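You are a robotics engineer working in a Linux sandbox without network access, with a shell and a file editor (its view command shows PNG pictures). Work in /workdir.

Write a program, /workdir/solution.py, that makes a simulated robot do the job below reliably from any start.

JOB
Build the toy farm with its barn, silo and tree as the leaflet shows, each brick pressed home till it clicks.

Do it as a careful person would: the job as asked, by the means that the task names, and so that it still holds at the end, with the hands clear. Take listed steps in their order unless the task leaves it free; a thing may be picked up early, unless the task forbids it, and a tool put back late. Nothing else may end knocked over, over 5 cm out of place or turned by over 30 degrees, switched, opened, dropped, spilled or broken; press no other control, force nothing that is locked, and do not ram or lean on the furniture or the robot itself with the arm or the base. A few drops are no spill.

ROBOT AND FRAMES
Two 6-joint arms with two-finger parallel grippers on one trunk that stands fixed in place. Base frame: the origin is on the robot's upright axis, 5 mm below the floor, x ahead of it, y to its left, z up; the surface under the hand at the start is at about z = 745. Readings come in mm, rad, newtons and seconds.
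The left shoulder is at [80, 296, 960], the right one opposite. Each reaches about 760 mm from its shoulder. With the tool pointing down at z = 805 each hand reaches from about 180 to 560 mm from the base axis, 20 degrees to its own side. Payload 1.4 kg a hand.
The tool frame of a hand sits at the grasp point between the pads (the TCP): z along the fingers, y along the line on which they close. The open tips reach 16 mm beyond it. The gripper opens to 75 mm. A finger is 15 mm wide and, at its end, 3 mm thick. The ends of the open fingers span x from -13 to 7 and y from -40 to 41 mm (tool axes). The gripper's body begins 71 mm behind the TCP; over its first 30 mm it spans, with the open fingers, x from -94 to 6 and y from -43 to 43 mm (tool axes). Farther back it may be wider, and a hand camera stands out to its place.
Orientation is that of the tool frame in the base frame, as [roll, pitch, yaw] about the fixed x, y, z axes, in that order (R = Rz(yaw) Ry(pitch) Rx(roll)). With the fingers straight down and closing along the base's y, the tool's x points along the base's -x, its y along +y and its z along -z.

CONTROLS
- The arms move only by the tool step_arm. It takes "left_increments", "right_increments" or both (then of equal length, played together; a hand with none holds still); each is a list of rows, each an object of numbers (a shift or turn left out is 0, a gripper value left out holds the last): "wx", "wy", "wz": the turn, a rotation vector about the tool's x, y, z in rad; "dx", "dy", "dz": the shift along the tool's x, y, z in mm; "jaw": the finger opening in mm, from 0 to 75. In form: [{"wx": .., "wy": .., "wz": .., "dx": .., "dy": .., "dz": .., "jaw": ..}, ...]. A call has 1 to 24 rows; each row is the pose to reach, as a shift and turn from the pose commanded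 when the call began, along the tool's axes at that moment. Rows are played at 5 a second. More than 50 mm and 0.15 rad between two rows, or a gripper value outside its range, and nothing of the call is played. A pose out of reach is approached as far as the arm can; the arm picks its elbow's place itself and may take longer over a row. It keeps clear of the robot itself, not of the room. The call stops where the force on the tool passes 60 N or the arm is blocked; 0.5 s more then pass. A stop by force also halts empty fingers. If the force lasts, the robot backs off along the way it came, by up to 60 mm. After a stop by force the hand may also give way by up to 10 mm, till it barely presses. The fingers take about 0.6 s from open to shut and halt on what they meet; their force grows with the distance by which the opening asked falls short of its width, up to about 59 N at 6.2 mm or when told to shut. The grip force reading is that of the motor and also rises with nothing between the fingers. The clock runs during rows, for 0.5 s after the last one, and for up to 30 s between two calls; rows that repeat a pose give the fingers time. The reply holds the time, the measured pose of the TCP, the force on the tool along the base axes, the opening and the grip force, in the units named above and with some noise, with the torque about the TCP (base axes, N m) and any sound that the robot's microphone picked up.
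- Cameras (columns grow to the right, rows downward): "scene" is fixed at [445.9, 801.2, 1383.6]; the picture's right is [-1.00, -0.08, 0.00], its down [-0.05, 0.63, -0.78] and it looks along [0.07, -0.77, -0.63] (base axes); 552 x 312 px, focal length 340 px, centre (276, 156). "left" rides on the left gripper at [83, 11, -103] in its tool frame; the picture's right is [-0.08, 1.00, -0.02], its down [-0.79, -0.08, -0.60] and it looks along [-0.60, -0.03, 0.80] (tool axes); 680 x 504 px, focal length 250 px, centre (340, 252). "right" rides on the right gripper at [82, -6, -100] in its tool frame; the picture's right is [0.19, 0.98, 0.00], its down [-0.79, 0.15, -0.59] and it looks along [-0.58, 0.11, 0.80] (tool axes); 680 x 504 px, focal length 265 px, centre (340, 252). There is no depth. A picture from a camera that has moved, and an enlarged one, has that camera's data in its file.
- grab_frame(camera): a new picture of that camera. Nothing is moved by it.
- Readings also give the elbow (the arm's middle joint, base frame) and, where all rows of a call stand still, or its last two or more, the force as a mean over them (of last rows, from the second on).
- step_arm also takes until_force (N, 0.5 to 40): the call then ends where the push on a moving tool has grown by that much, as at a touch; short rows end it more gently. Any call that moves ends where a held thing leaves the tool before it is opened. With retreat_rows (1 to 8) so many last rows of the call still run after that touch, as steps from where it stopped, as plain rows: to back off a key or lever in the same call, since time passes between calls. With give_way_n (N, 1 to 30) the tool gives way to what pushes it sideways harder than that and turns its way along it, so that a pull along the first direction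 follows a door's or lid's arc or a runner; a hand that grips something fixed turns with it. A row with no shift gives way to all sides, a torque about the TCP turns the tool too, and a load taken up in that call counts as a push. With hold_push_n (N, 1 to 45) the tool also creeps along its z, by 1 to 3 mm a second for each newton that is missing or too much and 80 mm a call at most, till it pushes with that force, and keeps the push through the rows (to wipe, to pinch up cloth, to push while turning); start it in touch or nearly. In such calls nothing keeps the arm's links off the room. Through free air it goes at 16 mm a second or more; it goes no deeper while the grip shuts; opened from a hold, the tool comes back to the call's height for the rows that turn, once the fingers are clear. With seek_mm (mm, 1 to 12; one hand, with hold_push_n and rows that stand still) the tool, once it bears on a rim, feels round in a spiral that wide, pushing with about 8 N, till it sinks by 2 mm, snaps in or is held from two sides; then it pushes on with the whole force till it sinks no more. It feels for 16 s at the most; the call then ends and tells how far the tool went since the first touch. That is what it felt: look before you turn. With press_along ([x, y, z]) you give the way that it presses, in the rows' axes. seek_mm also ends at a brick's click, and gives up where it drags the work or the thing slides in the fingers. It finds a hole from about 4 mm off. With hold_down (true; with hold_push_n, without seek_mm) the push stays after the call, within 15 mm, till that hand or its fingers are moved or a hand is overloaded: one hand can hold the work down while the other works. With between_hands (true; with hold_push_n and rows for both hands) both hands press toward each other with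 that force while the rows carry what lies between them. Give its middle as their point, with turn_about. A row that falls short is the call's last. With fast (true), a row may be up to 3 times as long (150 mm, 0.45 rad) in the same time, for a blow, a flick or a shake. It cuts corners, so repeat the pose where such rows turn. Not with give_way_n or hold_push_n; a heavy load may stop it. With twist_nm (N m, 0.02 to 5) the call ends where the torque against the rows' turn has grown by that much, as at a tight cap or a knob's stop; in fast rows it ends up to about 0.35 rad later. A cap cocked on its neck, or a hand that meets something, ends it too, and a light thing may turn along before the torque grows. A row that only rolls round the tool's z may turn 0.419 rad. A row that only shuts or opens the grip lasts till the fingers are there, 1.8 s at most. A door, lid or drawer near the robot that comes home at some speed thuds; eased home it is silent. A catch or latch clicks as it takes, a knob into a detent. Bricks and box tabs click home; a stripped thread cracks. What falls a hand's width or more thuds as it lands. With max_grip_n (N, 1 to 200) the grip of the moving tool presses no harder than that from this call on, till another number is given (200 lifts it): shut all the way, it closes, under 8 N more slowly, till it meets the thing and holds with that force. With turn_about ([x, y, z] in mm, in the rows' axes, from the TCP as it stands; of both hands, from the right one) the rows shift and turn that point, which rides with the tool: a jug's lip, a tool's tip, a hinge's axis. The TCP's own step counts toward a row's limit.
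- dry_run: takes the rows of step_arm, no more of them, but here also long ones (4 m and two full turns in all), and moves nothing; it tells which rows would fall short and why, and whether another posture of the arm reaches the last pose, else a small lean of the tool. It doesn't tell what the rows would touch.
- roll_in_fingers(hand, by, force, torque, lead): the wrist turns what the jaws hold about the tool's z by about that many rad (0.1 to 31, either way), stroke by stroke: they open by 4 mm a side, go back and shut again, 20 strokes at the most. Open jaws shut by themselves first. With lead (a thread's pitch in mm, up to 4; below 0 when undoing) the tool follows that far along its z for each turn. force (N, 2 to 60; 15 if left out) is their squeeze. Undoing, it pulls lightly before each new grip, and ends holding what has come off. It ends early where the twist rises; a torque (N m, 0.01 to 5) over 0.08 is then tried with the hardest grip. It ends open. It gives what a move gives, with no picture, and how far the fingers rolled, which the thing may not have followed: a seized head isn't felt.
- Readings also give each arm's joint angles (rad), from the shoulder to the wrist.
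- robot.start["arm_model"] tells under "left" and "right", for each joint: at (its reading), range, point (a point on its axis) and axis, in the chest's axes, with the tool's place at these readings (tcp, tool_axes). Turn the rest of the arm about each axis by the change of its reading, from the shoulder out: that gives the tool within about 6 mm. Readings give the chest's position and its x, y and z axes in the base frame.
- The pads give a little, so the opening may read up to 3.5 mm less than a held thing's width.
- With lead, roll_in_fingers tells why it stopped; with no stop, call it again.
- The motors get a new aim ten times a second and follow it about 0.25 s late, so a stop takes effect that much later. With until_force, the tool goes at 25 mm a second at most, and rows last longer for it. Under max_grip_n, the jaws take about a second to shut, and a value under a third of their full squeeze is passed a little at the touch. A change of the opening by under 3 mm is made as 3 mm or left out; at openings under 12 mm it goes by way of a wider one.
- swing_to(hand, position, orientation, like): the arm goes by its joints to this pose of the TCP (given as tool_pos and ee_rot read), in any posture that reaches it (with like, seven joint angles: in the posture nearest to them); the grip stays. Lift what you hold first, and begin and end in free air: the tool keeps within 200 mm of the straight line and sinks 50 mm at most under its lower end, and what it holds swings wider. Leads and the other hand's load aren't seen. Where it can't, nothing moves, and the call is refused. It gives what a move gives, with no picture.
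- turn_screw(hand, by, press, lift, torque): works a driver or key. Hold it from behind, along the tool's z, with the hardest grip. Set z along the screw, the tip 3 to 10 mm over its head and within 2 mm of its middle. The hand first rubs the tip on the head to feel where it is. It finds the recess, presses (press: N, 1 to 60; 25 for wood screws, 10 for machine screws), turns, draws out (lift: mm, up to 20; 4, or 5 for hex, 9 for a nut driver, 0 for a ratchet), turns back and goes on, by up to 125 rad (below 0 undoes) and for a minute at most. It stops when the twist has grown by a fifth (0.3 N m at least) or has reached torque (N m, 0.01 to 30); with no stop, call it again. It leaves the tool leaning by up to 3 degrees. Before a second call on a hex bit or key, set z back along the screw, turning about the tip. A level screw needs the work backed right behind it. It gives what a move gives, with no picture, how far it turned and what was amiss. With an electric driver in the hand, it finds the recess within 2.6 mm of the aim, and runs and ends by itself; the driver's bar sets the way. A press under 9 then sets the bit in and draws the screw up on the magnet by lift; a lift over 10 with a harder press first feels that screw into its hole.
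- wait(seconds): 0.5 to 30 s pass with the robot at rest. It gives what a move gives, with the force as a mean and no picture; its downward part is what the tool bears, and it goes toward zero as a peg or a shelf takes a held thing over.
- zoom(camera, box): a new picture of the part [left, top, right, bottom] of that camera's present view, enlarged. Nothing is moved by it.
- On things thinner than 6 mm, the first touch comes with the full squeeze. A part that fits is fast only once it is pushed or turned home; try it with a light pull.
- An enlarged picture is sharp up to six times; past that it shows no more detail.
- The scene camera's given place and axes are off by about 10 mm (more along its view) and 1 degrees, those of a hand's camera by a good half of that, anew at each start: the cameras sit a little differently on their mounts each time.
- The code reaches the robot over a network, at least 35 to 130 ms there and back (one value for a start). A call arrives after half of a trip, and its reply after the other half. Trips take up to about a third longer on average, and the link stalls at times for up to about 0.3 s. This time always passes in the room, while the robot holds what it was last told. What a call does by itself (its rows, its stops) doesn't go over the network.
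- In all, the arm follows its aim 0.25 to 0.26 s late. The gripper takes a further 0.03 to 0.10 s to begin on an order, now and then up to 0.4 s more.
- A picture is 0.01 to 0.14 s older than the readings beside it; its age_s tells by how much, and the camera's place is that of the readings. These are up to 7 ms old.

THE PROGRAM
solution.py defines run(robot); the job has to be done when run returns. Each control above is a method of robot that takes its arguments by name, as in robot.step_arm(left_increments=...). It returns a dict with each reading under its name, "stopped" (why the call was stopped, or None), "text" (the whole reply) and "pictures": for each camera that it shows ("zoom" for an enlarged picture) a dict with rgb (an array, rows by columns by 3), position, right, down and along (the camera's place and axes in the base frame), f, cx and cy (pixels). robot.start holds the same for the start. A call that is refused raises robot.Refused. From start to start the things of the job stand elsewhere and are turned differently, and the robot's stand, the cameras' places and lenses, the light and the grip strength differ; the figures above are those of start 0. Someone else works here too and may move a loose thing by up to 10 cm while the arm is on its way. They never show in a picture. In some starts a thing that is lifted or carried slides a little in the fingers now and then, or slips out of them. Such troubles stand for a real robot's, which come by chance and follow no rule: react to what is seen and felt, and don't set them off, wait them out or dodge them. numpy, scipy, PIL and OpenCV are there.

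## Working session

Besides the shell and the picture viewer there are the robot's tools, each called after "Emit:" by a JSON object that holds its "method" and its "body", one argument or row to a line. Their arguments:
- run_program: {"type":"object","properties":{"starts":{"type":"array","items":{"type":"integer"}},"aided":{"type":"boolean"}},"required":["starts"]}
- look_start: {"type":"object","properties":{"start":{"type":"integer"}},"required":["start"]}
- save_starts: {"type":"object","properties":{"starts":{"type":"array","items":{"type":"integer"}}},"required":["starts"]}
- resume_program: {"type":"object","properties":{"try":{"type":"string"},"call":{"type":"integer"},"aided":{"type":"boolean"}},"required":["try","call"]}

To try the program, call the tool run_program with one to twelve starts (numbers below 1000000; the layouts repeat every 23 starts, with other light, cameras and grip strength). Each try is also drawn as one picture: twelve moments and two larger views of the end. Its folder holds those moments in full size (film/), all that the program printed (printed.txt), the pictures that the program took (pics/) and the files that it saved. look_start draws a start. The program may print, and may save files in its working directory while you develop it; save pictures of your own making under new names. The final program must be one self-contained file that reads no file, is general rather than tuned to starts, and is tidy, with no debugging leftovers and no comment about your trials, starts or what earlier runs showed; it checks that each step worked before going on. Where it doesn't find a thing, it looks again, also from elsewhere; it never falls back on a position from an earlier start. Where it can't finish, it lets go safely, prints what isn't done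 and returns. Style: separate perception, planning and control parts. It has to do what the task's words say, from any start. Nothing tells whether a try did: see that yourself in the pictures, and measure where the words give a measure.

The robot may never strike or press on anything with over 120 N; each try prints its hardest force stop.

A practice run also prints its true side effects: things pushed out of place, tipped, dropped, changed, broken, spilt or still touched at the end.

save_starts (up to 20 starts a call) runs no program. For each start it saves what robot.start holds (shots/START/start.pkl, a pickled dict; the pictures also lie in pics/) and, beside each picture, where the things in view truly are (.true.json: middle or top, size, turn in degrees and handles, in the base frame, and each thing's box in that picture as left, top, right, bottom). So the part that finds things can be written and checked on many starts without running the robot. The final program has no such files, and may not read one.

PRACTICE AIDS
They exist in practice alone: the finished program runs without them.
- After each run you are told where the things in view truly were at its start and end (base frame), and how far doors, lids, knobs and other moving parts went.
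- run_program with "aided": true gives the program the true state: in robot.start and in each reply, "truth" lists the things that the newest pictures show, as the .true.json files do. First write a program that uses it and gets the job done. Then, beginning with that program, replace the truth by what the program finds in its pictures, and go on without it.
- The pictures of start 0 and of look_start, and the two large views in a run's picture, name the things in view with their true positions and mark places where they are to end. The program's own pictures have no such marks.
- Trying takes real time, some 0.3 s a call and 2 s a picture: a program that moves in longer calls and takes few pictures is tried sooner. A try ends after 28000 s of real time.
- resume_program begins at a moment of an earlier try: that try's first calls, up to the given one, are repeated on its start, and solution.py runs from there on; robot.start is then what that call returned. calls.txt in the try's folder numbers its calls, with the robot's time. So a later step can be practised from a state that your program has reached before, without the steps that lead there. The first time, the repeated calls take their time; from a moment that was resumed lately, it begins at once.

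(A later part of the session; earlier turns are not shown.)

```bash
cd /workdir && ls && wc -l src/* && cat src/30_vision.py
```

```text
dev
exp
pics
runs
shots
solution.py
src
src_bak_015
src_bak_020
src_bak_025
src_bak_027
src_bak_029
src_bak_031
src_bak_038
start0
view
   110 src/10_geometry.py
   197 src/20_pieces.py
   143 src/25_robot.py
   207 src/30_vision.py
   251 src/35_find.py
   100 src/37_strays.py
   130 src/40_calibration.py
   274 src/45_scene.py
   289 src/50_control.py
   446 src/60_planning.py
   611 src/70_job.py
  2758 total
# ======================================================================================
# Perception: pictures, and fitting models to their edges
# ======================================================================================


def sample(image, pixels, smooth=cv2.INTER_LINEAR):
    """An image's values at an array of pixel positions; 0 outside of it."""
    flat = pixels.reshape(-1, 2)
    grid = np.resize(flat, (len(flat) // 512 + 1, 512, 2)).astype(np.float32)
    values = cv2.remap(image, grid, None, smooth).reshape(-1, *image.shape[2:])
    return values[:len(flat)].reshape(pixels.shape[:-1] + image.shape[2:])


class View:
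    """A picture with its camera's pose, its gradients, and the part that the hand leaves clear."""

    def __init__(self, picture, camera):
        self.camera, self.focal = camera, picture["f"]
        self.centre = np.array([picture["cx"], picture["cy"]]) - 0.5
        self.image = cv2.GaussianBlur(picture["rgb"].astype(np.float32), (0, 0), 0.8)
        self.across = cv2.Scharr(self.image, -1, 1, 0, scale=1 / 32)
        self.down = cv2.Scharr(self.image, -1, 0, 1, scale=1 / 32)
        self.clear = np.zeros(self.image.shape[:2], np.uint8)
        self.clear[3:-3, 3:-3] = 1

        def total(channels):
            return cv2.transform(channels, np.ones((1, 3)))

        xx, yy, xy = total(self.across ** 2), total(self.down ** 2), total(self.across * self.down)
        grain = np.sqrt(np.percentile((xx + yy)[::4, ::4], 30))
        floor = (0.3 + grain + 0.002 * cv2.blur(total(self.image), (9, 9))) ** 2
        # Two channels for the direction of an edge (at twice its angle), two for the way it gets brighter.
        strength = xx + yy + floor
        root = np.sqrt(2.4 * strength)
        self.field = cv2.merge([(xx - yy) / strength, 2 * xy / strength,
                                total(self.across) / root, total(self.down) / root])

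    @property
    def eye(self):
        return self.camera[:3, 3]

    def project(self, points):
        local = apply(inverse(self.camera), points)
        return local[..., :2] / np.maximum(local[..., 2:], 1.0) * self.focal + self.centre

    def on_level(self, pixels, level):
        rays = np.c_[(pixels - self.centre) / self.focal, np.ones(len(pixels))] @ self.camera[:3, :3].T
        return self.eye + rays * ((level - self.eye[2]) / np.minimum(rays[:, 2:], -0.2))

    def pixels_per_mm(self, point):
        return self.focal / max(apply(inverse(self.camera), point)[2], 30.0)

    def sees(self, points):
        return sample(self.clear, self.project(points), cv2.INTER_NEAREST) > 0

    def region(self, corners, margin=None):
        """Which pixels a convex body takes up."""
        outline = cv2.convexHull(self.project(corners).clip(-8000, 8000).round().astype(np.int32))
        mask = cv2.fillConvexPoly(np.zeros_like(self.clear), outline, 1)
        if margin is not None:
            cv2.polylines(mask, [outline], True, 1, max(3, round(2 * margin * self.focal / 140)))
        return mask > 0

    def cover(self, corners, margin=1.5):
        self.clear[self.region(corners, margin)] = 0

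    def without(self, bodies):
        view = copy.copy(self)
        view.clear = self.clear * ~np.any([self.region(corners) for corners in bodies], 0)
        return view

    def shrunk(self, scale):
        image = cv2.resize(self.image, None, fx=scale, fy=scale, interpolation=cv2.INTER_AREA)
        cx, cy = (self.centre + 0.5) * scale
        view = View({"rgb": image, "f": self.focal * scale, "cx": cx, "cy": cy}, self.camera)
        view.clear &= cv2.resize(self.clear, view.clear.shape[::-1], interpolation=cv2.INTER_NEAREST)
        return view

    def cover_hand(self, grip, opening):
        for side in (-1, 1):
            sections = apply(grip, finger_sections(opening, side))
            for lower, upper in zip(sections, sections[1:]):
                self.cover(np.vstack([lower, upper]))
        self.cover(apply(grip, list(itertools.product((-94, 8), (-60, 60), (-62, -130)))))

    def colour_at(self, points):
        return np.median(sample(self.image, self.project(points)), 0)

    def trace(self, edges, place):
        """Those edge samples that are in view, with their pixels and their normals in the picture."""
        edges = edges[self.sees(apply(place, edges[:, :3]))]
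        pixels = self.project(apply(place, edges[:, :3]))
        along = unit(self.project(apply(place, edges[:, :3] + 0.1 * edges[:, 3:6])) - pixels)
        return edges, pixels, np.c_[-along[:, 1], along[:, 0]]

    def agreement(self, edges, pixels, normals, field=None):
        """For each sample, from -1 to 1, how well the picture shows such an edge at the pixels."""
        x, y, sign = normals[:, 0], normals[:, 1], edges[:, 6]
        plain = sign == 0
        wanted = np.c_[(x * x - y * y) * plain, 2 * x * y * plain, x * sign, y * sign].astype(np.float32)
        return np.einsum("...ij,ij->...i", sample(self.field if field is None else field, pixels), wanted)

    def edge_offsets(self, edges, pixels, normals, reach):
        """How far along its normal each sample's edge lies, and whether there is one."""
        steps = np.linspace(-reach, reach, int(np.clip(2 * reach, 4, 14)) * 2 + 1)
        line = pixels[:, None] + normals[:, None] * steps[:, None]
        aside = np.c_[normals[:, 1], -normals[:, 0]][:, None]
        slope = sum(sample(gradient, line + k * aside, cv2.INTER_CUBIC) * normals[:, axis, None, None]
                    for axis, gradient in enumerate((self.across, self.down)) for k in (-1, 1))
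        sign = edges[:, 6:]
        response = np.where(sign == 0, norm(slope), (slope.sum(2) * sign).clip(0) * 0.7) / 2
        before, middle, after = response[:, :-2], response[:, 1:-1], response[:, 2:]
        peaks = (middle > before) & (middle >= after)
        merit = peaks * np.sqrt(middle) * np.exp(-(steps[1:-1] / reach) ** 2)
        best = np.arange(len(edges)), merit.argmax(1)
        fine = (before - after)[best] / np.minimum(2 * (before + after - 2 * middle)[best], -1e-6)
        weight = peaks[best] * middle[best] ** 2 / (middle[best] ** 2 + 2.0)
        return steps[1:-1][best[1]] + fine.clip(-1, 1) * (steps[1] - steps[0]), weight


@dataclass
class Fit:
    """A model's pose in a view, how well its outline and studs agree, and the share of it in view."""
    place: np.ndarray
    outline: float = 0.0
    studs: float = 0.0
    share: float = 0.0

    @property
    def score(self):
        return (self.outline + self.studs) / 2


def edges_from(view, model, place, shown=None):
    """The edges of a model that face the camera. `shown` tells which points are not hidden by other things."""
    edges = model.edges_seen(apply(inverse(place), view.eye))
    return edges[shown(apply(place, edges[:, :3]))] if shown else edges


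def rate(view, edges, place):
    seen, pixels, normals = view.trace(edges, place)
    if len(seen) < 12:
        return Fit(place)
    agreement, plain = view.agreement(seen, pixels, normals), seen[:, 6] == 0
    outline, studs = (agreement[part].mean() if part.sum() > 5 else agreement.mean() for part in (plain, ~plain))
    return Fit(place, outline, studs, len(seen) / len(edges))


def slide_to_edges(view, edges, place, reach):
    """Shifts a model across the picture, by up to `reach` mm, to where it agrees best."""
    edges, pixels, normals = view.trace(edges[::len(edges) // 500 * 2 + 1], place)
    if len(edges) < 12:
        return place, 0.0
    scale = view.pixels_per_mm(apply(place, edges[:, :3].mean(0)))
    stride = max(1.0, 0.4 * scale)
    count = int(reach * scale / stride) + 1
    shifts = np.mgrid[-count:count + 1, -count:count + 1].reshape(2, -1).T * stride
    field = view.field if stride < 1.5 else cv2.GaussianBlur(view.field, (0, 0), stride / 2)
    merit = view.agreement(edges, pixels + shifts[:, None], normals, field).mean(1)
    return shifted(place, view.camera[:3, :2] @ shifts[merit.argmax()] / scale), merit.max()


def fit_edges(view, edges, place, spread, reaches=(1.5, 1.0, 0.7, 0.5), expected=None):
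    """Moves a model onto the picture's edges. `spread` is how far its pose may be from the expected one."""
    expected = place if expected is None else expected
    for reach in reaches:
        seen, pixels, normals = view.trace(edges, place)
        if len(seen) < 12:
            return Fit(place)
        points = seen[:, :3]
        scale = view.pixels_per_mm(apply(place, points.mean(0)))
        window = max(reach * scale, 1.0 + 1.5 * reach)
        offsets, weight = view.edge_offsets(seen, pixels, normals, window)
        nudges = np.diag([0.01] * 3 + [1e-4] * 3)
        slopes = np.stack([((view.project(apply(place @ twist_pose(nudge), points)) - pixels) * normals).sum(1)
                           / nudge.sum() for nudge in nudges], 1)
        noise = 0.4 + 0.08 * scale
        firmness = np.diag(1 / np.asarray(spread, float) ** 2)
        pull = -firmness @ pose_twist(inverse(expected) @ place)
        change = np.zeros(6)
        for tolerance in (window, window / 2, window / 3, window / 4):
            trust = weight / (1 + ((offsets - slopes @ change) / tolerance) ** 2) ** 2 / noise ** 2
            change = np.linalg.solve(slopes.T * trust @ slopes + firmness, slopes.T * trust @ offsets + pull)
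        place = place @ twist_pose(change)
    return rate(view, edges, place)


def finger_edges(opening):
    """The outline of the finger ends as the hand's camera sees it."""
    lines = []
    for side in (-1, 1):
        tip, low, high = finger_sections(opening, side)[:3]
        lines += [(tip[1], low[1]), (low[1], high[1]), (tip[0], tip[1]), (tip[0], tip[3]),
                  (tip[3], low[3]), (low[3], high[3])]
    shares = np.linspace(0.1, 0.9, 9)[:, None]
    return np.vstack([np.c_[a + shares * (b - a), np.tile(unit(b - a), (9, 1)), np.zeros(9)] for a, b in lines])


def find_fingers(view, opening):
    """The grip frame in a view whose camera pose is given in the tool's frame."""
    edges, nominal = finger_edges(opening), pose(None, UP * TIP_REACH)
    sight = unit(nominal[:3, 3] - view.eye)
    tries = [slide_to_edges(view, edges, shifted(nominal, sight * depth), 16) for depth in range(-18, 19, 3)]
    start = max(tries, key=lambda result: result[1])[0]
    return fit_edges(view, edges, start, [20] * 3 + [0.4 * DEG] * 3, expected=nominal)
```

```bash
cd /workdir && cat src/50_control.py && cat dev/lib.py
```

```text
# ======================================================================================
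# Control
# ======================================================================================

JOINT_STIFFNESS = np.array([80e3, 80e3, 80e3, 10e3, 10e3, 10e3])
# The links bend too, which the readings do not show.
LINK_STIFFNESS = np.array([1000e3, 1000e3, 770e3, 260e3, 100e3, 100e3])
LONGEST_LEAD = 0.225
JOINT_FRICTION = np.array([4.5, 17, 6.5, 6.5, 6, 7]) / 1000
FINE_JOINTS = [1, 3, 4, 5]
SHOULDER = np.eye(6)[1]
WRIST_LEVERS = np.array([0, 0, 0, 260, 195])
READING_NOISE = np.array([0.15] * 3 + [1.5e-3] * 3 + [0.7e-3] * 6)
ROW_SHIFT, ROW_TURN, CALL_ROWS = 48.0, 0.145, 24
FULLY_OPEN = 75.0


class Setback(Exception):
    """A step did not work, but may be tried again."""


class BaseMoved(Setback):
    def __init__(self):
        super().__init__("the base plate is not where it was")


class Defeat(Exception):
    """The job cannot be finished."""


@dataclass
class Load:
    """A piece between the fingers, the grasp that took it, its pose in the grip frame, and the step it is for."""
    piece: Piece
    grasp: "Grasp"
    in_hand: np.ndarray
    step: Step = None
    tries: int = 0
    on_studs: bool = False


class Arm:
    """One arm with its hand and camera.

    The joints are springs with friction, so each is sent past its goal by the friction that
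    the readings have shown, and by the bend that a wanted force needs.
    """

    def __init__(self, robot, side, ear):
        self.robot, self.side, self.ear = robot, side, ear
        self.linkage = Linkage(robot.start, side)
        self.calibration = Calibration(self.linkage)
        self.friction = JOINT_FRICTION.copy()
        self.droop, self.slack, self.flex = np.zeros((3, 6))
        self.angles = self.load = None
        self._read(robot.start)
        self.aim = self.goal = self.angles
        self.lens = robot.start["pictures"][side]
        camera = pose(np.stack([self.lens[axis] for axis in ("right", "down", "along")], 1), self.lens["position"])
        self.mount = twist_pose(pose_twist(inverse(self.linkage.forward(self.angles)) @ camera))

    @property
    def grip(self):
        return self.calibration.grip(self.angles - self.flex, self.slack)

    @property
    def carried(self):
        """The pose of the piece in the hand."""
        return self.grip @ self.load.in_hand

    @property
    def empty(self):
        return self.opening < 2.5

    def _call(self, control, **arguments):
        try:
            reply = getattr(self.robot, control)(**arguments)
        except self.robot.Refused as refusal:
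            raise Setback(f"the {self.side} arm was refused: {refusal}") from refusal
        self.ear.listen(reply["text"])
        return reply

    def _read(self, reply):
        def reading(name):
            return np.array(reply[f"{self.side}_{name}"], float)

        coarse = reading("joint angles")[JOINTS]
        grip = pose(Rotation.from_euler("xyz", reading("ee_rot")).as_matrix(), reading("tool_pos")) @ inverse(TO_TOOL)
        levers = np.vstack([self.linkage.levers(coarse), np.eye(6)]) / READING_NOISE[:, None]
        missed = np.r_[pose_gap(self.linkage.forward(coarse), grip), np.zeros(6)] / READING_NOISE
        angles = coarse + np.linalg.lstsq(levers, missed, rcond=None)[0]
        if self.angles is not None:
            self.slack = (self.slack + (angles - self.angles) / 0.002).clip(-1, 1)
        self.angles, self.opening, self.force = angles, float(reading("opening")), reading("ft_force")

    def relax(self):
        """Makes the pose in which the arm stands its commanded pose."""
        self.aim, self.flex = self.angles - self.flex + self.droop, np.zeros(6)
        tool = self.linkage.forward(self.aim) @ TO_TOOL
        for _ in range(3):
            reply = self._call("swing_to", hand=self.side, position=tool[:3, 3].tolist(),
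                               orientation=Rotation.from_matrix(tool[:3, :3]).as_euler("xyz").tolist())
            self._read(reply)
            if not reply["stopped"]:
                break

    def _in_rows(self, start, end):
        """The way between two sets of angles, in steps that each fit into a row."""
        for count in itertools.count(2):
            path = np.linspace(start, end, count)
            tools = self.linkage.forward(path) @ TO_TOOL
            gaps = np.array([pose_gap(*pair) for pair in zip(tools, tools[1:])])
            if norm(gaps[:, :3]).max() < ROW_SHIFT and norm(gaps[:, 3:]).max() < ROW_TURN:
                return list(path[1:])

    def _play(self, aims, jaw=None, jaw_row=0):
        """Sends the joints through a list of commanded angles."""
        path = [self.aim]
        for aim in self.linkage.within_limits(aims):
            path += self._in_rows(path[-1], aim)
        for first in range(0, len(path) - 1, CALL_ROWS):
            part = np.array(path[first:first + CALL_ROWS + 1])
            origin, *tools = self.linkage.forward(part) @ TO_TOOL
            rows = [dict(zip(("dx", "dy", "dz", "wx", "wy", "wz"), pose_twist(inverse(origin) @ tool).tolist()))
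                    for tool in tools]
            if jaw is not None:
                rows[jaw_row]["jaw"] = float(jaw)
            reply = self._call("step_arm", **{f"{self.side}_increments": rows})
            self._read(reply)
            self.aim = part[-1]
            if reply["stopped"] or "out of reach" in reply["text"]:
                self.relax()
                raise Setback(f"the {self.side} arm did not get there: {reply['stopped'] or 'out of reach'}")

    def follow(self, path, jaw=None, decided=False):
        """Moves through joint angles in free air, and learns from how the joints come to rest."""
        steps = np.diff(np.vstack([self.angles, path]), axis=0)
        senses = np.sign(steps) if decided else (steps / 0.002).clip(-1, 1)
        before, self.goal = self.angles, path[-1]
        self._play(path + self.droop + self.friction * senses, jaw)
        sense = np.where(decided & (senses[-1] == 0), np.sign(self.angles - before), senses[-1])
        telling = (np.abs(sense) == 1) & ((self.angles - before) * sense > 0.002)
        surprise = telling * (self.aim - self.angles - self.droop - self.friction * sense).clip(-0.008, 0.008)
        self.droop = self.droop + 0.25 * surprise
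        self.friction = (self.friction + 0.12 * surprise * sense).clip(0.5 * JOINT_FRICTION, 2 * JOINT_FRICTION)

    def line_to(self, grip, stride=15.0):
        """Joint angles along the straight way to a grip frame, slowing toward its end."""
        start = self.grip
        gap = pose_gap(start, grip)
        count = int(max(norm(gap[:3]) / stride, norm(gap[3:]) / 0.1)) + 1
        shares = 1 - np.linspace(1, 0, count + 1)[1:] ** 1.4
        grips = [pose(rotation(gap[3:] * share) @ start[:3, :3], start[:3, 3] + gap[:3] * share) for share in shares]
        return self.calibration.angles(np.array(grips), self.angles, self.slack)

    def move(self, grip, jaw=None):
        self.follow(self.line_to(grip), jaw)

    def settle(self, grip, level, upright, tries=6):
        """Moves until the readings are within so many mm of a grip frame, sideways and in height."""
        for _ in range(tries):
            gap = pose_gap(self.grip, grip)
            SHOW('    settle', TW(gap), self.friction * 1000, self.droop * 1000)  #DBG
            if norm(gap[:2]) < level and abs(gap[2]) < upright and norm(gap[3:]) < level * DEG:
                break
            self.move(grip)

    def _effects(self, point):
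        """For each joint, how a point of the hand shifts and how the hand's heading turns, per rad."""
        levers = self.calibration.levers(self.angles)
        return np.c_[levers[:3].T + np.cross(levers[3:].T, self.grip[:3, :3] @ point), levers[5]]

    def _to_land(self, grip, point):
        """The turns of the shoulder and the wrist that bring a point of the hand, and its heading, to a grip frame."""
        wanted = np.r_[apply(grip, point) - apply(self.grip, point), pose_gap(self.grip, grip)[5]]
        turns = np.zeros(6)
        turns[FINE_JOINTS] = np.linalg.solve(self._effects(point)[FINE_JOINTS].T, wanted)
        return turns

    def slant(self, point):
        """How a point of the hand moves for each mm that the shoulder lowers it."""
        shift = SHOULDER @ self._effects(point)[:, :3]
        return shift / -shift[2]

    def line_up(self, grip, point, radius, within, tries=12):
        """Trims the wrist till the shoulder alone can land a load of some radius. Tells whether it already could.

        A joint that is left alone is held by its friction, so this is finer than any move of the whole arm.
        """
        urge = np.zeros(6)
        for count in range(tries):
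            turns, before = self._to_land(grip, point), self.angles
            amiss = np.abs(turns) * np.r_[WRIST_LEVERS, radius] > within + 0.02 * count
            SHOW('    line up', np.round(turns * np.r_[0, 400, WRIST_LEVERS[2:], radius], 2).tolist(), self.angles * 1000 % 100, self.friction * 1000, self.droop * 1000)  #DBG
            if not amiss.any():
                break
            self.follow([before + (turns + urge * np.sign(turns)) * amiss], decided=True)
            urge = (urge + 0.0015) * amiss * (np.abs(self.angles - before) < 0.0006)
        return count == 0

    def land(self, grip, point, force):
        """Lowers the hand onto what lies at a grip frame, and leans on it lightly. The wrist stays still if it can."""
        wrist = self._to_land(grip, point)
        wrist = wrist * (np.abs(wrist) * np.r_[WRIST_LEVERS, 0] > 0.6)
        turns = np.array([wrist + self._to_land(raised(grip, -depth), point) * SHOULDER for depth in (2.5, 4, 4, 4, 4)])
        torques = np.outer((0, 0, 0.4, 1, 1), self._torques(self.angles, apply(self.grip, point), force))
        self._lean(self.angles + turns, np.sign(turns), torques)

    def hop(self, height):
        """Lifts the hand a little by the shoulder alone."""
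        self.follow([self.angles + self._to_land(raised(self.grip, height), np.zeros(3)) * SHOULDER])

    def _torques(self, angles, point, force):
        """The joints' torques that press down at a point with a force, or with as much as they can."""
        torques = -self.linkage.levers(self.calibration.true_angles(angles), point)[2]
        return torques * min(force, LONGEST_LEAD / np.abs(torques / JOINT_STIFFNESS).max())

    def _lean(self, path, senses, torques):
        flexes = torques / LINK_STIFFNESS
        self.flex = flexes[-1]
        self._play(path + self.droop + self.friction * senses + flexes + torques / JOINT_STIFFNESS)

    def push(self, grips, forces, point):
        """Goes through grip frames and presses down with a force in each, at a point of the grip frame."""
        path = self.calibration.angles(np.array(grips), self.angles - self.flex, self.slack)
        torques = np.array([self._torques(angles, apply(grip, point), force)
                            for angles, grip, force in zip(path, grips, forces)])
        steps = np.diff(np.vstack([self.angles, path + torques / LINK_STIFFNESS]), axis=0)
        self._lean(path, (steps / 0.002).clip(-1, 1), torques)

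    def _gently_to(self, aim):
        """Commanded angles that change the push by a few newtons a row."""
        return np.linspace(self.aim, aim, int(np.abs(aim - self.aim).max() / 0.03) + 2)[1:]

    def _at_rest(self):
        return self.angles - self.flex + self.droop - 0.5 * self.friction * (self.flex / 0.002).clip(-1, 1)

    def ease(self, jaw=None):
        """Takes all push off the joints, and sets the fingers."""
        rest, self.flex = self._at_rest(), np.zeros(6)
        self._play(self._gently_to(rest), jaw)

    def release(self, jaw, point):
        """Opens the fingers just as the push at a point fades, so that they never pull at what they have pressed on."""
        free = self.angles - self.flex
        torques = self._torques(free, apply(self.grip, point), 7) * self.flex.any()
        flex = torques / LINK_STIFFNESS
        light = free + self.droop + flex + torques / JOINT_STIFFNESS - self.friction * (flex / 0.002).clip(-1, 1)
        rest, self.flex = self._at_rest(), np.zeros(6)
        self._play([*self._gently_to(light), light, rest], jaw, -1)

    def set_fingers(self, jaw):
        self._play([self.aim], jaw)

    def frame_around(self, points, border=14):
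        """The part of the camera's picture that holds the points."""
        local = apply(inverse(self.grip @ self.mount), points)
        size = np.array(self.lens["rgb"].shape[1::-1])
        pixels = local[:, :2] / local[:, 2:].clip(20) * self.lens["f"] + [self.lens["cx"], self.lens["cy"]]
        low, high = (pixels.min(0) - border).clip(0, size), (pixels.max(0) + border).clip(0, size)
        half = size / 2 * np.clip(((high - low) / size).max(), 0.27, 0.8)
        middle = ((low + high) / 2).clip(half, size - half)
        return np.r_[middle - half, middle + half]

    def take_picture(self, box):
        picture = self._call("zoom", camera=self.side, box=[float(edge) for edge in box])["pictures"]["zoom"]
        DBG('pic', side=self.side, pic=picture, q=self.angles, slack=self.slack, camera=self.grip @ self.mount, grip=self.grip, opening=self.opening)  #DBG
        return View(picture, self.grip @ self.mount)

    def look(self, points=None, box=None):
        """A view of some points, or of a part of the camera's picture, with the hand and its load left out."""
        view = self.take_picture(self.frame_around(points) if box is None else box)
        view.cover_hand(self.grip, self.opening)
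        if self.load:
            view.cover(apply(self.carried, self.load.piece.shape.outline), 4)
        return view

    def find_mount(self):
        """Works out from the sight of the open fingers where the camera really sits on the hand."""
        self.ease(FULLY_OPEN)
        view = self.take_picture(self.frame_around(apply(self.grip, [[0, -75, -8], [0, 75, -8]])))
        view.camera = inverse(TO_TOOL) @ self.mount
        fit = find_fingers(view, self.opening)
        if fit.outline > 0.55:
            self.mount = inverse(fit.place) @ view.camera
        DBG('mount', side=self.side, fit=fit.outline, place=fit.place, mount=self.mount)  #DBG
        return fit.outline > 0.55


import glob,pickle,json,time,sys,os
_src=''.join(open(f).read() for f in sorted(glob.glob('/workdir/src/*.py')))
open('/tmp/all_src.py','w').write(_src)
def DBG(*a,**k): pass
def SHOW(*a,**k): pass
exec(compile(_src,'/tmp/all_src.py','exec'))
np.set_printoptions(suppress=True,linewidth=200,precision=2)
def camT(p): return pose(Rotation.from_matrix(np.stack([p['right'],p['down'],p['along']],1)).as_matrix(),p['position'])
def draw(im,view,edges,place,col=(0,255,0),s=1):
    e,px,n=view.trace(edges,place)
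    for q in px: cv2.circle(im,tuple(np.round(((q+.5)*s-.5)*16).astype(int)),14 if s>1 else 9,col,-1,cv2.LINE_AA,4)
def grid(ims,cols):
    ims=list(ims)
    while len(ims)%cols: ims.append(ims[0]*0)
    return np.vstack([np.hstack(ims[i:i+cols]) for i in range(0,len(ims),cols)])
def truth(s):
    th={}
    for c in ('scene','left','right'):
        for t in json.load(open(f'/workdir/shots/{s if s<40 else s%23}/pics/000_{c}.true.json'))['things']: th[(t['name'],tuple(t['centre']))]=t
    return list(th.values())
def load(run):
    d=glob.glob(f'/workdir/runs/{run}')[-1]; L=pickle.load(open(d+'/log.pkl','rb'))
    F=sorted(glob.glob(d+'/pics/*zoom*.png'),key=lambda f:int(f.split('/')[-1].split('_')[0])); P=[e for e in L if e['tag']=='pic']
    if len(F)-len(P) not in (0,1): print('picture count differs',len(F),len(P))
    for e,f in zip(P[::-1],F[::-1]): e['file']=f
    return L
def mkview(e,camera=None,grip=None):
    p=dict(e['pic'],rgb=cv2.imread(e['file'])[...,::-1]); v=View(p,e['camera']); v.cover_hand(e['grip'],e['opening']); v.bgr=cv2.imread(e['file'])
    if camera is not None: v.camera=camera
    return v
def TW(T):
    t = pose_twist(T) if np.ndim(T) == 2 else np.array(T)
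    return np.r_[t[:3], t[3:] / DEG]
def state(run,call=None):
    d=glob.glob(f'/workdir/runs/{run}')[-1]
    fs={int(f.split('_')[-1][:-4]):f for f in glob.glob(d+'/state_*.pkl')}
    c=min(fs) if call is None else max(k for k in fs if k<=call)
    th={f'shape{k}': v for k, v in dict(SHAPES, base=BASE).items()}
    th.update({f'step{i}': v for i, v in enumerate(DESIGN)})
    th.update({f'grasp{k}{i}': g for k, v in SHAPES.items() for i, g in enumerate(GRASPS[v])})
    th.update({f'class{k}': v for k, v in globals().items() if isinstance(v, type)}); th['robot']=None
    class U(pickle.Unpickler):
        def persistent_load(s,k): return th[k]
    return U(open(fs[c],'rb')).load()['builder']
```

```bash
cd /workdir && cat src/10_geometry.py src/25_robot.py src/40_calibration.py
```

```text
"""Builds the brick farm (barn, silo and tree) on its base plate.

Parts of this file: geometry, the pieces and the leaflet's design, perception, control,
planning, and the job that ties them together. Lengths are in mm and angles in rad.
"""
import copy
import itertools
import re
from dataclasses import dataclass

import cv2
import numpy as np
from scipy.optimize import least_squares
from scipy.spatial import ConvexHull
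from scipy.spatial.transform import Rotation

# ======================================================================================
# Geometry
# ======================================================================================

DEG = np.pi / 180
UP = np.array([0.0, 0.0, 1.0])


def rotation(vector):
    return cv2.Rodrigues(np.asarray(vector, float))[0]


def rotation_vector(matrix):
    return Rotation.from_matrix(matrix[:3, :3]).as_rotvec()


def pose(turn=None, shift=(0, 0, 0)):
    frame = np.tile(np.eye(4), np.shape(shift)[:-1] + (1, 1))
    if turn is not None:
        frame[..., :3, :3] = turn[..., :3, :3]
    frame[..., :3, 3] = shift
    return frame


def flat_pose(x, y, z, yaw=0.0):
    return pose(rotation(UP * yaw), (x, y, z))


def twist_pose(twist):
    """The pose for six numbers: a shift, then a rotation vector."""
    return pose(rotation(twist[3:]), twist[:3])


def pose_twist(frame):
    return np.r_[frame[:3, 3], rotation_vector(frame)]


def pose_gap(frame, goal):
    """The shift and the rotation vector, in base axes, that take a frame to a goal."""
    return np.r_[goal[:3, 3] - frame[:3, 3], rotation_vector(goal[:3, :3] @ frame[:3, :3].T)]


def about_same(frame, other):
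    gap = pose_gap(frame, other)
    return norm(gap[:2]) < 14 and abs(gap[5]) < 7 * DEG


def inverse(frame):
    return pose(frame[:3, :3].T, -frame[:3, :3].T @ frame[:3, 3])


def apply(frame, points):
    return np.asarray(points) @ frame[:3, :3].T + frame[:3, 3]


def shifted(frame, shift):
    return pose(frame, frame[..., :3, 3] + shift)


def raised(frame, height):
    return shifted(frame, UP * height)


def yaw_of(frame):
    return np.arctan2(frame[1, 0] - frame[0, 1], frame[0, 0] + frame[1, 1])


def lean_of(frame):
    return np.arccos(np.clip(frame[2, 2], -1, 1))


def wrap(angle, period=2 * np.pi):
    return (angle + period / 2) % period - period / 2


def norm(vectors):
    return np.linalg.norm(vectors, axis=-1)


def unit(vectors):
    return vectors / (norm(vectors)[..., None] + 1e-12)


def direction(angle):
    """Level unit vectors at the given angles from the x axis."""
    return np.stack([np.cos(angle), np.sin(angle), np.zeros_like(angle)], -1)


def inside_by(outline, points):
    """How far points lie inside the hull of an outline, seen from above; below 0 they are outside."""
    sides = ConvexHull(outline[:, :2]).equations
    return -(points[..., :2] @ sides[:, :2].T + sides[:, 2]).max(-1)


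# ======================================================================================
# The robot's hands and arms
# ======================================================================================

# The grip frame has the tool's axes and lies midway between the ends of the fingers.
TIP_REACH = 16.0
TO_TOOL = pose(None, -UP * TIP_REACH)
FINGER_FRONT = 5.5
FINGER_SPLAY = 0.024
# Along a finger: the distance from its end, its width along -x, and its thickness.
FINGER_PROFILE = np.array([[0, 11.1, 2.8], [15, 26.1, 5.2], [25, 33.1, 6.6], [35, 43, 13], [50, 58, 23], [65, 95, 36]])


def finger_sections(opening, side):
    """The four corners of each cross-section of one finger, in the grip frame."""
    return np.array([[[FINGER_FRONT - a * width, side * (opening / 2 + FINGER_SPLAY * back + b * thickness), -back]
                      for a, b in ((0, 0), (0, 1), (1, 1), (1, 0))]
                     for back, width, thickness in FINGER_PROFILE])


def hand_points(opening, mount):
    """Points all over the fingers, the gripper's body and the camera, in the grip frame."""
    shares = np.linspace(0, 1, 4, endpoint=False)[:, None, None, None]
    points = [list(itertools.product(np.linspace(-94, 8, 6), np.linspace(-45, 45, 5), (-85, -130, -190)))]
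    for side in (-1, 1):
        sections = finger_sections(opening, side)
        sections = np.hstack([sections] + [a * sections[:, :2] + (1 - a) * sections[:, :1:-1] for a in (1 / 3, 2 / 3)])
        points.append((sections[:-1] + shares * np.diff(sections, axis=0)).reshape(-1, 3))
    points.append(apply(mount, list(itertools.product((-18, 0, 18), (-18, 0, 18), (0, -16, -32)))))
    return np.vstack(points)


def hand_pose(point, heading, tilt=0.0):
    """The grip frame at a point, its camera looking along the heading and its fingers tilted that way."""
    return pose(rotation(UP * heading) @ rotation([0, -tilt, 0]) @ np.diag([-1, 1, -1]), point)


# The arms stand on a shelf. The robot keeps balls around a hand's fingers, body and camera off it.
SHELF_MIDDLE, SHELF_HALF = np.array([0, 0, 825]), np.array([152, 421, 27])
FOOT_RADIUS = 47.0
BALL_RADII = [21, 21, 41, 41, 55, 55, 28]


def body_room(grips, opening, mount, foot):
    """How far the hand keeps from the robot's shelf and from the feet of the arms."""
    balls = [[x, side * opening / 2, z, 1] for x, z in ((0, -12), (-16, -65)) for side in (-1, 1)]
    balls += [[-67, 0, -100, 1], [-28, 0, -93, 1], mount[:, 3] - [0, 0, 18, 0]]
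    balls = np.abs(balls @ grips[..., :3, :].swapaxes(-1, -2) - SHELF_MIDDLE)
    room = np.minimum(norm((balls - SHELF_HALF).clip(0)), norm(balls[..., :2] - np.abs(foot[:2])) - FOOT_RADIUS)
    return (room - BALL_RADII).min(-1)


def behind_shelf(points, eye):
    shares = (SHELF_MIDDLE[2] + SHELF_HALF[2] - points[..., 2:]) / (eye[2] - points[..., 2:])
    return (np.abs(points + shares.clip(0, 1) * (eye - points))[..., :2] < SHELF_HALF[:2]).all(-1)


JOINTS = [0, 1, 3, 4, 5, 6]
UPRIGHT = np.array([0, 0, 1, 1, 1, 0]) * np.pi / 2
LINKS_BEFORE = np.triu(np.ones((3, 6)), 2)


class Linkage:
    """An arm's geometry: a turning foot, three links in one plane, and a wrist that leans and rolls."""

    def __init__(self, start, side):
        model = start["arm_model"][side]
        angles, self.limits, points, axes = (np.array(model[key])[JOINTS] for key in ("at", "range", "point", "axis"))
        frame = pose(np.array(start["chest axes"]).T, start["chest position"])
        for joint, change in enumerate(UPRIGHT - angles):
            turn = rotation(unit(axes[joint]) * change)
            frame = frame @ pose(turn, points[joint] - turn @ points[joint])
            points[joint], axes[joint] = apply(frame, points[joint]), frame[:3, :3] @ axes[joint]
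        self.senses = np.sign(axes.sum(1))
        self.foot = points[0]
        wrist = points[4] = [points[5, 0], self.foot[1], points[4, 2]]
        # Within the arm's plane a place is a complex number: outward, and upward.
        in_plane = (points[1:5] - self.foot) @ [1, 0, 1j]
        self.shoulder, self.links = in_plane[0], np.diff(in_plane)
        grip = frame @ pose(np.array(model["tool_axes"]).T, model["tcp"]) @ pose(None, UP * TIP_REACH)
        self.hand = twist_pose(pose_twist(shifted(grip, -np.array(wrist))))

    def forward(self, angles):
        """The grip frame for joint angles, or for each row of them."""
        change = np.reshape(angles - UPRIGHT, (-1, 6)) * self.senses
        pitch = np.cumsum(change[:, 1:4], 1)
        wrist = (self.shoulder + np.exp(-1j * pitch) @ self.links)[:, None]
        turn = Rotation.from_rotvec(UP * change[:, :1]) * Rotation.from_euler("YXZ", np.c_[pitch[:, 2], change[:, 4:]])
        frames = pose(turn.as_matrix(), self.foot + direction(change[:, 0]) * wrist.real + UP * wrist.imag)
        return (frames @ self.hand).reshape(np.shape(angles)[:-1] + (4, 4))

    def backward(self, grips):
        """Joint angles for grip frames, and about how many mm each has to spare; below 0 it is out of reach."""
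        frames = np.reshape(grips, (-1, 4, 4)) @ inverse(self.hand)
        away = frames[:, :3, 3] - self.foot
        bearing = np.arctan2(away[:, 1], away[:, 0])
        turn = Rotation.from_rotvec(-UP * bearing[:, None]).as_matrix() @ frames[:, :3, :3]
        pitch = np.arctan2(turn[:, 0, 2], turn[:, 2, 2])
        lean, roll = -np.arcsin(turn[:, 1, 2].clip(-1, 1)), np.arctan2(turn[:, 1, 0], turn[:, 1, 1])
        span = norm(away[:, :2]) + 1j * away[:, 2] - self.shoulder - self.links[2] * np.exp(-1j * pitch)
        upper, fore = np.abs(self.links[:2])
        stretch = upper + fore - abs(span)
        span *= np.minimum(1, (upper + fore - 3) / abs(span))
        rise = np.arccos(((upper ** 2 + abs(span) ** 2 - fore ** 2) / (2 * upper * abs(span))).clip(-1, 1))
        elbow = upper * np.exp(1j * (np.angle(span) + rise))
        first, second = np.angle(self.links[0] / elbow), np.angle(self.links[1] / (span - elbow))
        angles = UPRIGHT + self.senses * np.c_[bearing, first, second - first, pitch - second, lean, roll]
        angles, spare = self.within_limits(angles), np.minimum(stretch, self.leeway(angles))
        return angles.reshape(np.shape(grips)[:-2] + (6,)), spare.reshape(np.shape(grips)[:-2])

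    def leeway(self, angles):
        """About how many mm the hand can move before a joint meets its limit."""
        return 120 * np.minimum(angles - self.limits[:, 0], self.limits[:, 1] - angles).min(-1)

    def within_limits(self, angles):
        return np.clip(angles, self.limits[:, 0] + 0.01, self.limits[:, 1] - 0.01)

    def loads(self, angles):
        """How hard the arm's own weight turns each joint, about 1 at full stretch."""
        change = (angles - UPRIGHT) * self.senses
        moments = (np.exp(-1j * np.cumsum(change[..., 1:4], -1)) * self.links).real * [2.2, 1.5, 1.8]
        loads = np.zeros(np.shape(angles))
        loads[..., 1:4] = moments @ np.tril(np.ones((3, 3))) / [500, 400, 100]
        loads[..., 4] = -np.sin(change[..., 4])
        return loads * self.senses

    def levers(self, angles, point=None):
        """How each joint shifts a point, by default the grip frame's, and turns it: a column per rad, in base axes."""
        change = (angles - UPRIGHT) * self.senses
        pitch = np.cumsum(change[..., 1:4], -1)
        outward, across = direction(change[..., :1]), direction(change[..., :1] + np.pi / 2)

        def in_space(places):
            return places.real[..., None] * outward + places.imag[..., None] * UP

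        joints = self.foot + in_space(self.shoulder * (np.arange(6) > 0) + (np.exp(-1j * pitch) * self.links) @ LINKS_BEFORE)
        ahead, lean = np.exp(-1j * pitch[..., 2:]), change[..., 4, None, None]
        axes = [UP + 0 * across, across, across, across, in_space(ahead), in_space(1j * ahead) * np.cos(lean) - across * np.sin(lean)]
        axes = np.concatenate(axes, -2) * self.senses[:, None]
        point = self.forward(angles)[..., None, :3, 3] if point is None else point
        return np.concatenate([np.cross(axes, point - joints), axes], -1).swapaxes(-1, -2)


# ======================================================================================
# Perception: where the hands truly are
# ======================================================================================

# What an arm's readings miss, a row each: the pose of its foot, the zeros of its joints,
# their backlash, their sag, and the pose of the hand. First as expected, then its spread.
USUAL_ERRORS = np.array([[0, 0, 0, 0, -14, 0], [0, 3, -3, 0, 0, 0], [2.1, 0.5, 0, 0, 0.7, 0.5],
                         [0, 6, 5, 8, 11, 0], [0] * 6]) / 1000
ERROR_SPREAD = np.array([[15, 10, 4, 0.006, 0.008, 0], [0.012, 0.009, 0.009, 0.05, 0.05, 0.05], [0.0006] * 6,
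                         [0, 0.004, 0.006, 0.006, 0.006, 0], [1, 1, 1.5, 0.007, 0.007, 0.01]])
# The foot's error shows as turns of the joints, which grow no larger than this as the arm stretches.
LARGEST_FOOT_TURN = 0.15
# However the hand is turned, in this posture its TCP lies within a few mm of where it is read.
MID_REACH, MID_REACH_SPREAD = np.array([0, 0.45, 1.65, 1.0, 1.55, 0]), 3.0
USUAL_TABLE = 745.0
# How sure a sighting is of a thing's place, of its lean and of its heading.
PLATE_NOISE = np.array([0.6] * 3 + [0.003] * 4)
PIECE_NOISE = np.array([np.inf, np.inf, 1.5] + [np.inf] * 4)


class Calibration:
    """Turns an arm's joint readings into the true grip frame, and back."""

    def __init__(self, linkage):
        self.linkage, self.errors = linkage, USUAL_ERRORS.copy()

    def true_angles(self, angles, errors=None):
        """How far the joints are really turned at some readings, apart from backlash."""
        foot, zeros, _, sag, _ = self.errors if errors is None else errors
        turns = np.linalg.inv(self.linkage.levers(angles, self.linkage.foot)) @ foot
        angles = angles + zeros + turns / np.maximum(1, np.abs(turns).max(-1, keepdims=True) / LARGEST_FOOT_TURN)
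        return angles + sag * self.linkage.loads(angles)

    def grip(self, angles, slack=0.0, errors=None):
        """`slack` tells for each joint, from -1 to 1, which way it last turned."""
        _, _, backlash, _, hand = self.errors if errors is None else errors
        return self.linkage.forward(self.true_angles(angles, errors) - backlash * slack) @ twist_pose(hand)

    def reach(self, grips):
        """Rough readings for grip frames, and about how many mm of reach each has to spare."""
        true, spare = self.linkage.backward(grips @ inverse(twist_pose(self.errors[4])))
        angles = true - self.errors[1]
        return angles, np.minimum(spare, self.linkage.leeway(angles))

    def angles(self, grips, present=None, slack=None):
        """The readings for grip frames. From present readings, backlash is taken up too."""
        _, zeros, backlash, _, _ = self.errors
        angles = rough = self.reach(grips)[0]
        for _ in range(8):
            angles = angles + rough + zeros - self.true_angles(angles)
        if present is not None:
            wanted = ((angles - present + backlash * slack) / 0.001).clip(-1, 1) ** 3
            angles = angles + backlash * (slack * (1 - np.abs(wanted)) + wanted)
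        return angles

    def levers(self, angles):
        """How the true grip frame moves for each joint: a column of shift and turn per rad, in base axes."""
        here, *moved = self.grip(angles + 1e-5 * np.eye(7, 6, -1))
        return np.array([pose_gap(here, grip) for grip in moved]).T / 1e-5


class Surveyor:
    """Learns the arms' errors from sightings of things that lie level on the table.

    A stay is a time during which the base plate is not moved, so that all its sightings must agree.
    """

    def __init__(self, calibrations):
        self.calibrations, self.base = calibrations, flat_pose(0, 0, USUAL_TABLE, -np.pi / 2)
        self.start_afresh()

    def start_afresh(self):
        self.sightings, self.cost, self.stay = [], 0.0, 0
        self.plate_at_rest = self.surprised = False
        self._adopt(np.zeros(len(self.calibrations) * ERROR_SPREAD.size))

    def plate_may_have_moved(self, by=0.0):
        self.plate_at_rest, self.base = False, shifted(self.base, by)

    def add_plate(self, arm, seen):
        """Takes in the plate's pose as seen from an arm's grip frame. Tells whether it could be believed."""
        if not (self.plate_at_rest and any(self._add(arm, seen, self.stay, doubt * PLATE_NOISE) for doubt in (1, 2))):
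            self.surprised |= self.plate_at_rest
            if not any(self._add(arm, seen, self.stay + 1, doubt * PLATE_NOISE) for doubt in (1, 3)):
                return False
            self.stay, self.plate_at_rest = self.stay + 1, True
        place = arm.grip @ seen
        self.base = flat_pose(*place[:2, 3], self.base[2, 3], yaw_of(place))
        return True

    def add_piece(self, arm, seen):
        self._add(arm, seen, 0, PIECE_NOISE)

    @staticmethod
    def _errors(deviations):
        return USUAL_ERRORS + ERROR_SPREAD * deviations.reshape(-1, *ERROR_SPREAD.shape)

    def _adopt(self, deviations):
        self.deviations = deviations
        for calibration, errors in zip(self.calibrations, self._errors(deviations)):
            calibration.errors = errors

    def _add(self, arm, seen, stay, noise):
        """Fits the errors to all sightings and a new one, and keeps it unless it disagrees with them."""
        sightings = self.sightings + [(arm.calibration, arm.angles - arm.flex, arm.slack, seen, stay, noise)]
        owners, angles, slacks, seens, stays, noises = map(np.array, zip(*sightings))
        together = stays[:, None] == stays

        def compare(deviations):
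            places, oddities = seens.copy(), [deviations]
            for calibration, errors in zip(self.calibrations, self._errors(deviations)):
                own = owners == calibration
                grips = calibration.grip(np.vstack([MID_REACH, angles[own]]), np.vstack([np.zeros(6), slacks[own]]), errors)
                places[own] = grips[1:] @ seens[own]
                oddities.append(((grips[0] - calibration.linkage.forward(MID_REACH)) @ TO_TOOL)[:3, 3] / MID_REACH_SPREAD)
            found = np.c_[places[:, :3, 3], places[:, :2, 2], places[:, :2, 0]]
            agreed = together @ found / together.sum(1)[:, None]
            agreed[:, 2:5] = np.average(found[:, 2], weights=noises[:, 2] ** -2), 0, 0
            return np.concatenate([*(found - agreed) / noises, *oddities]), agreed[0, 2]

        fit = least_squares(lambda deviations: compare(deviations)[0], self.deviations, method="lm", ftol=1e-3)
        if stay: SHOW('  sighting', 2 * (fit.cost - self.cost), stay)  #DBG
        if fit.cost > self.cost + 15:
            return False
        self.sightings, self.cost = sightings, fit.cost
        self.base = raised(self.base, compare(fit.x)[1] - self.base[2, 3])
        self._adopt(fit.x)
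        return True
```

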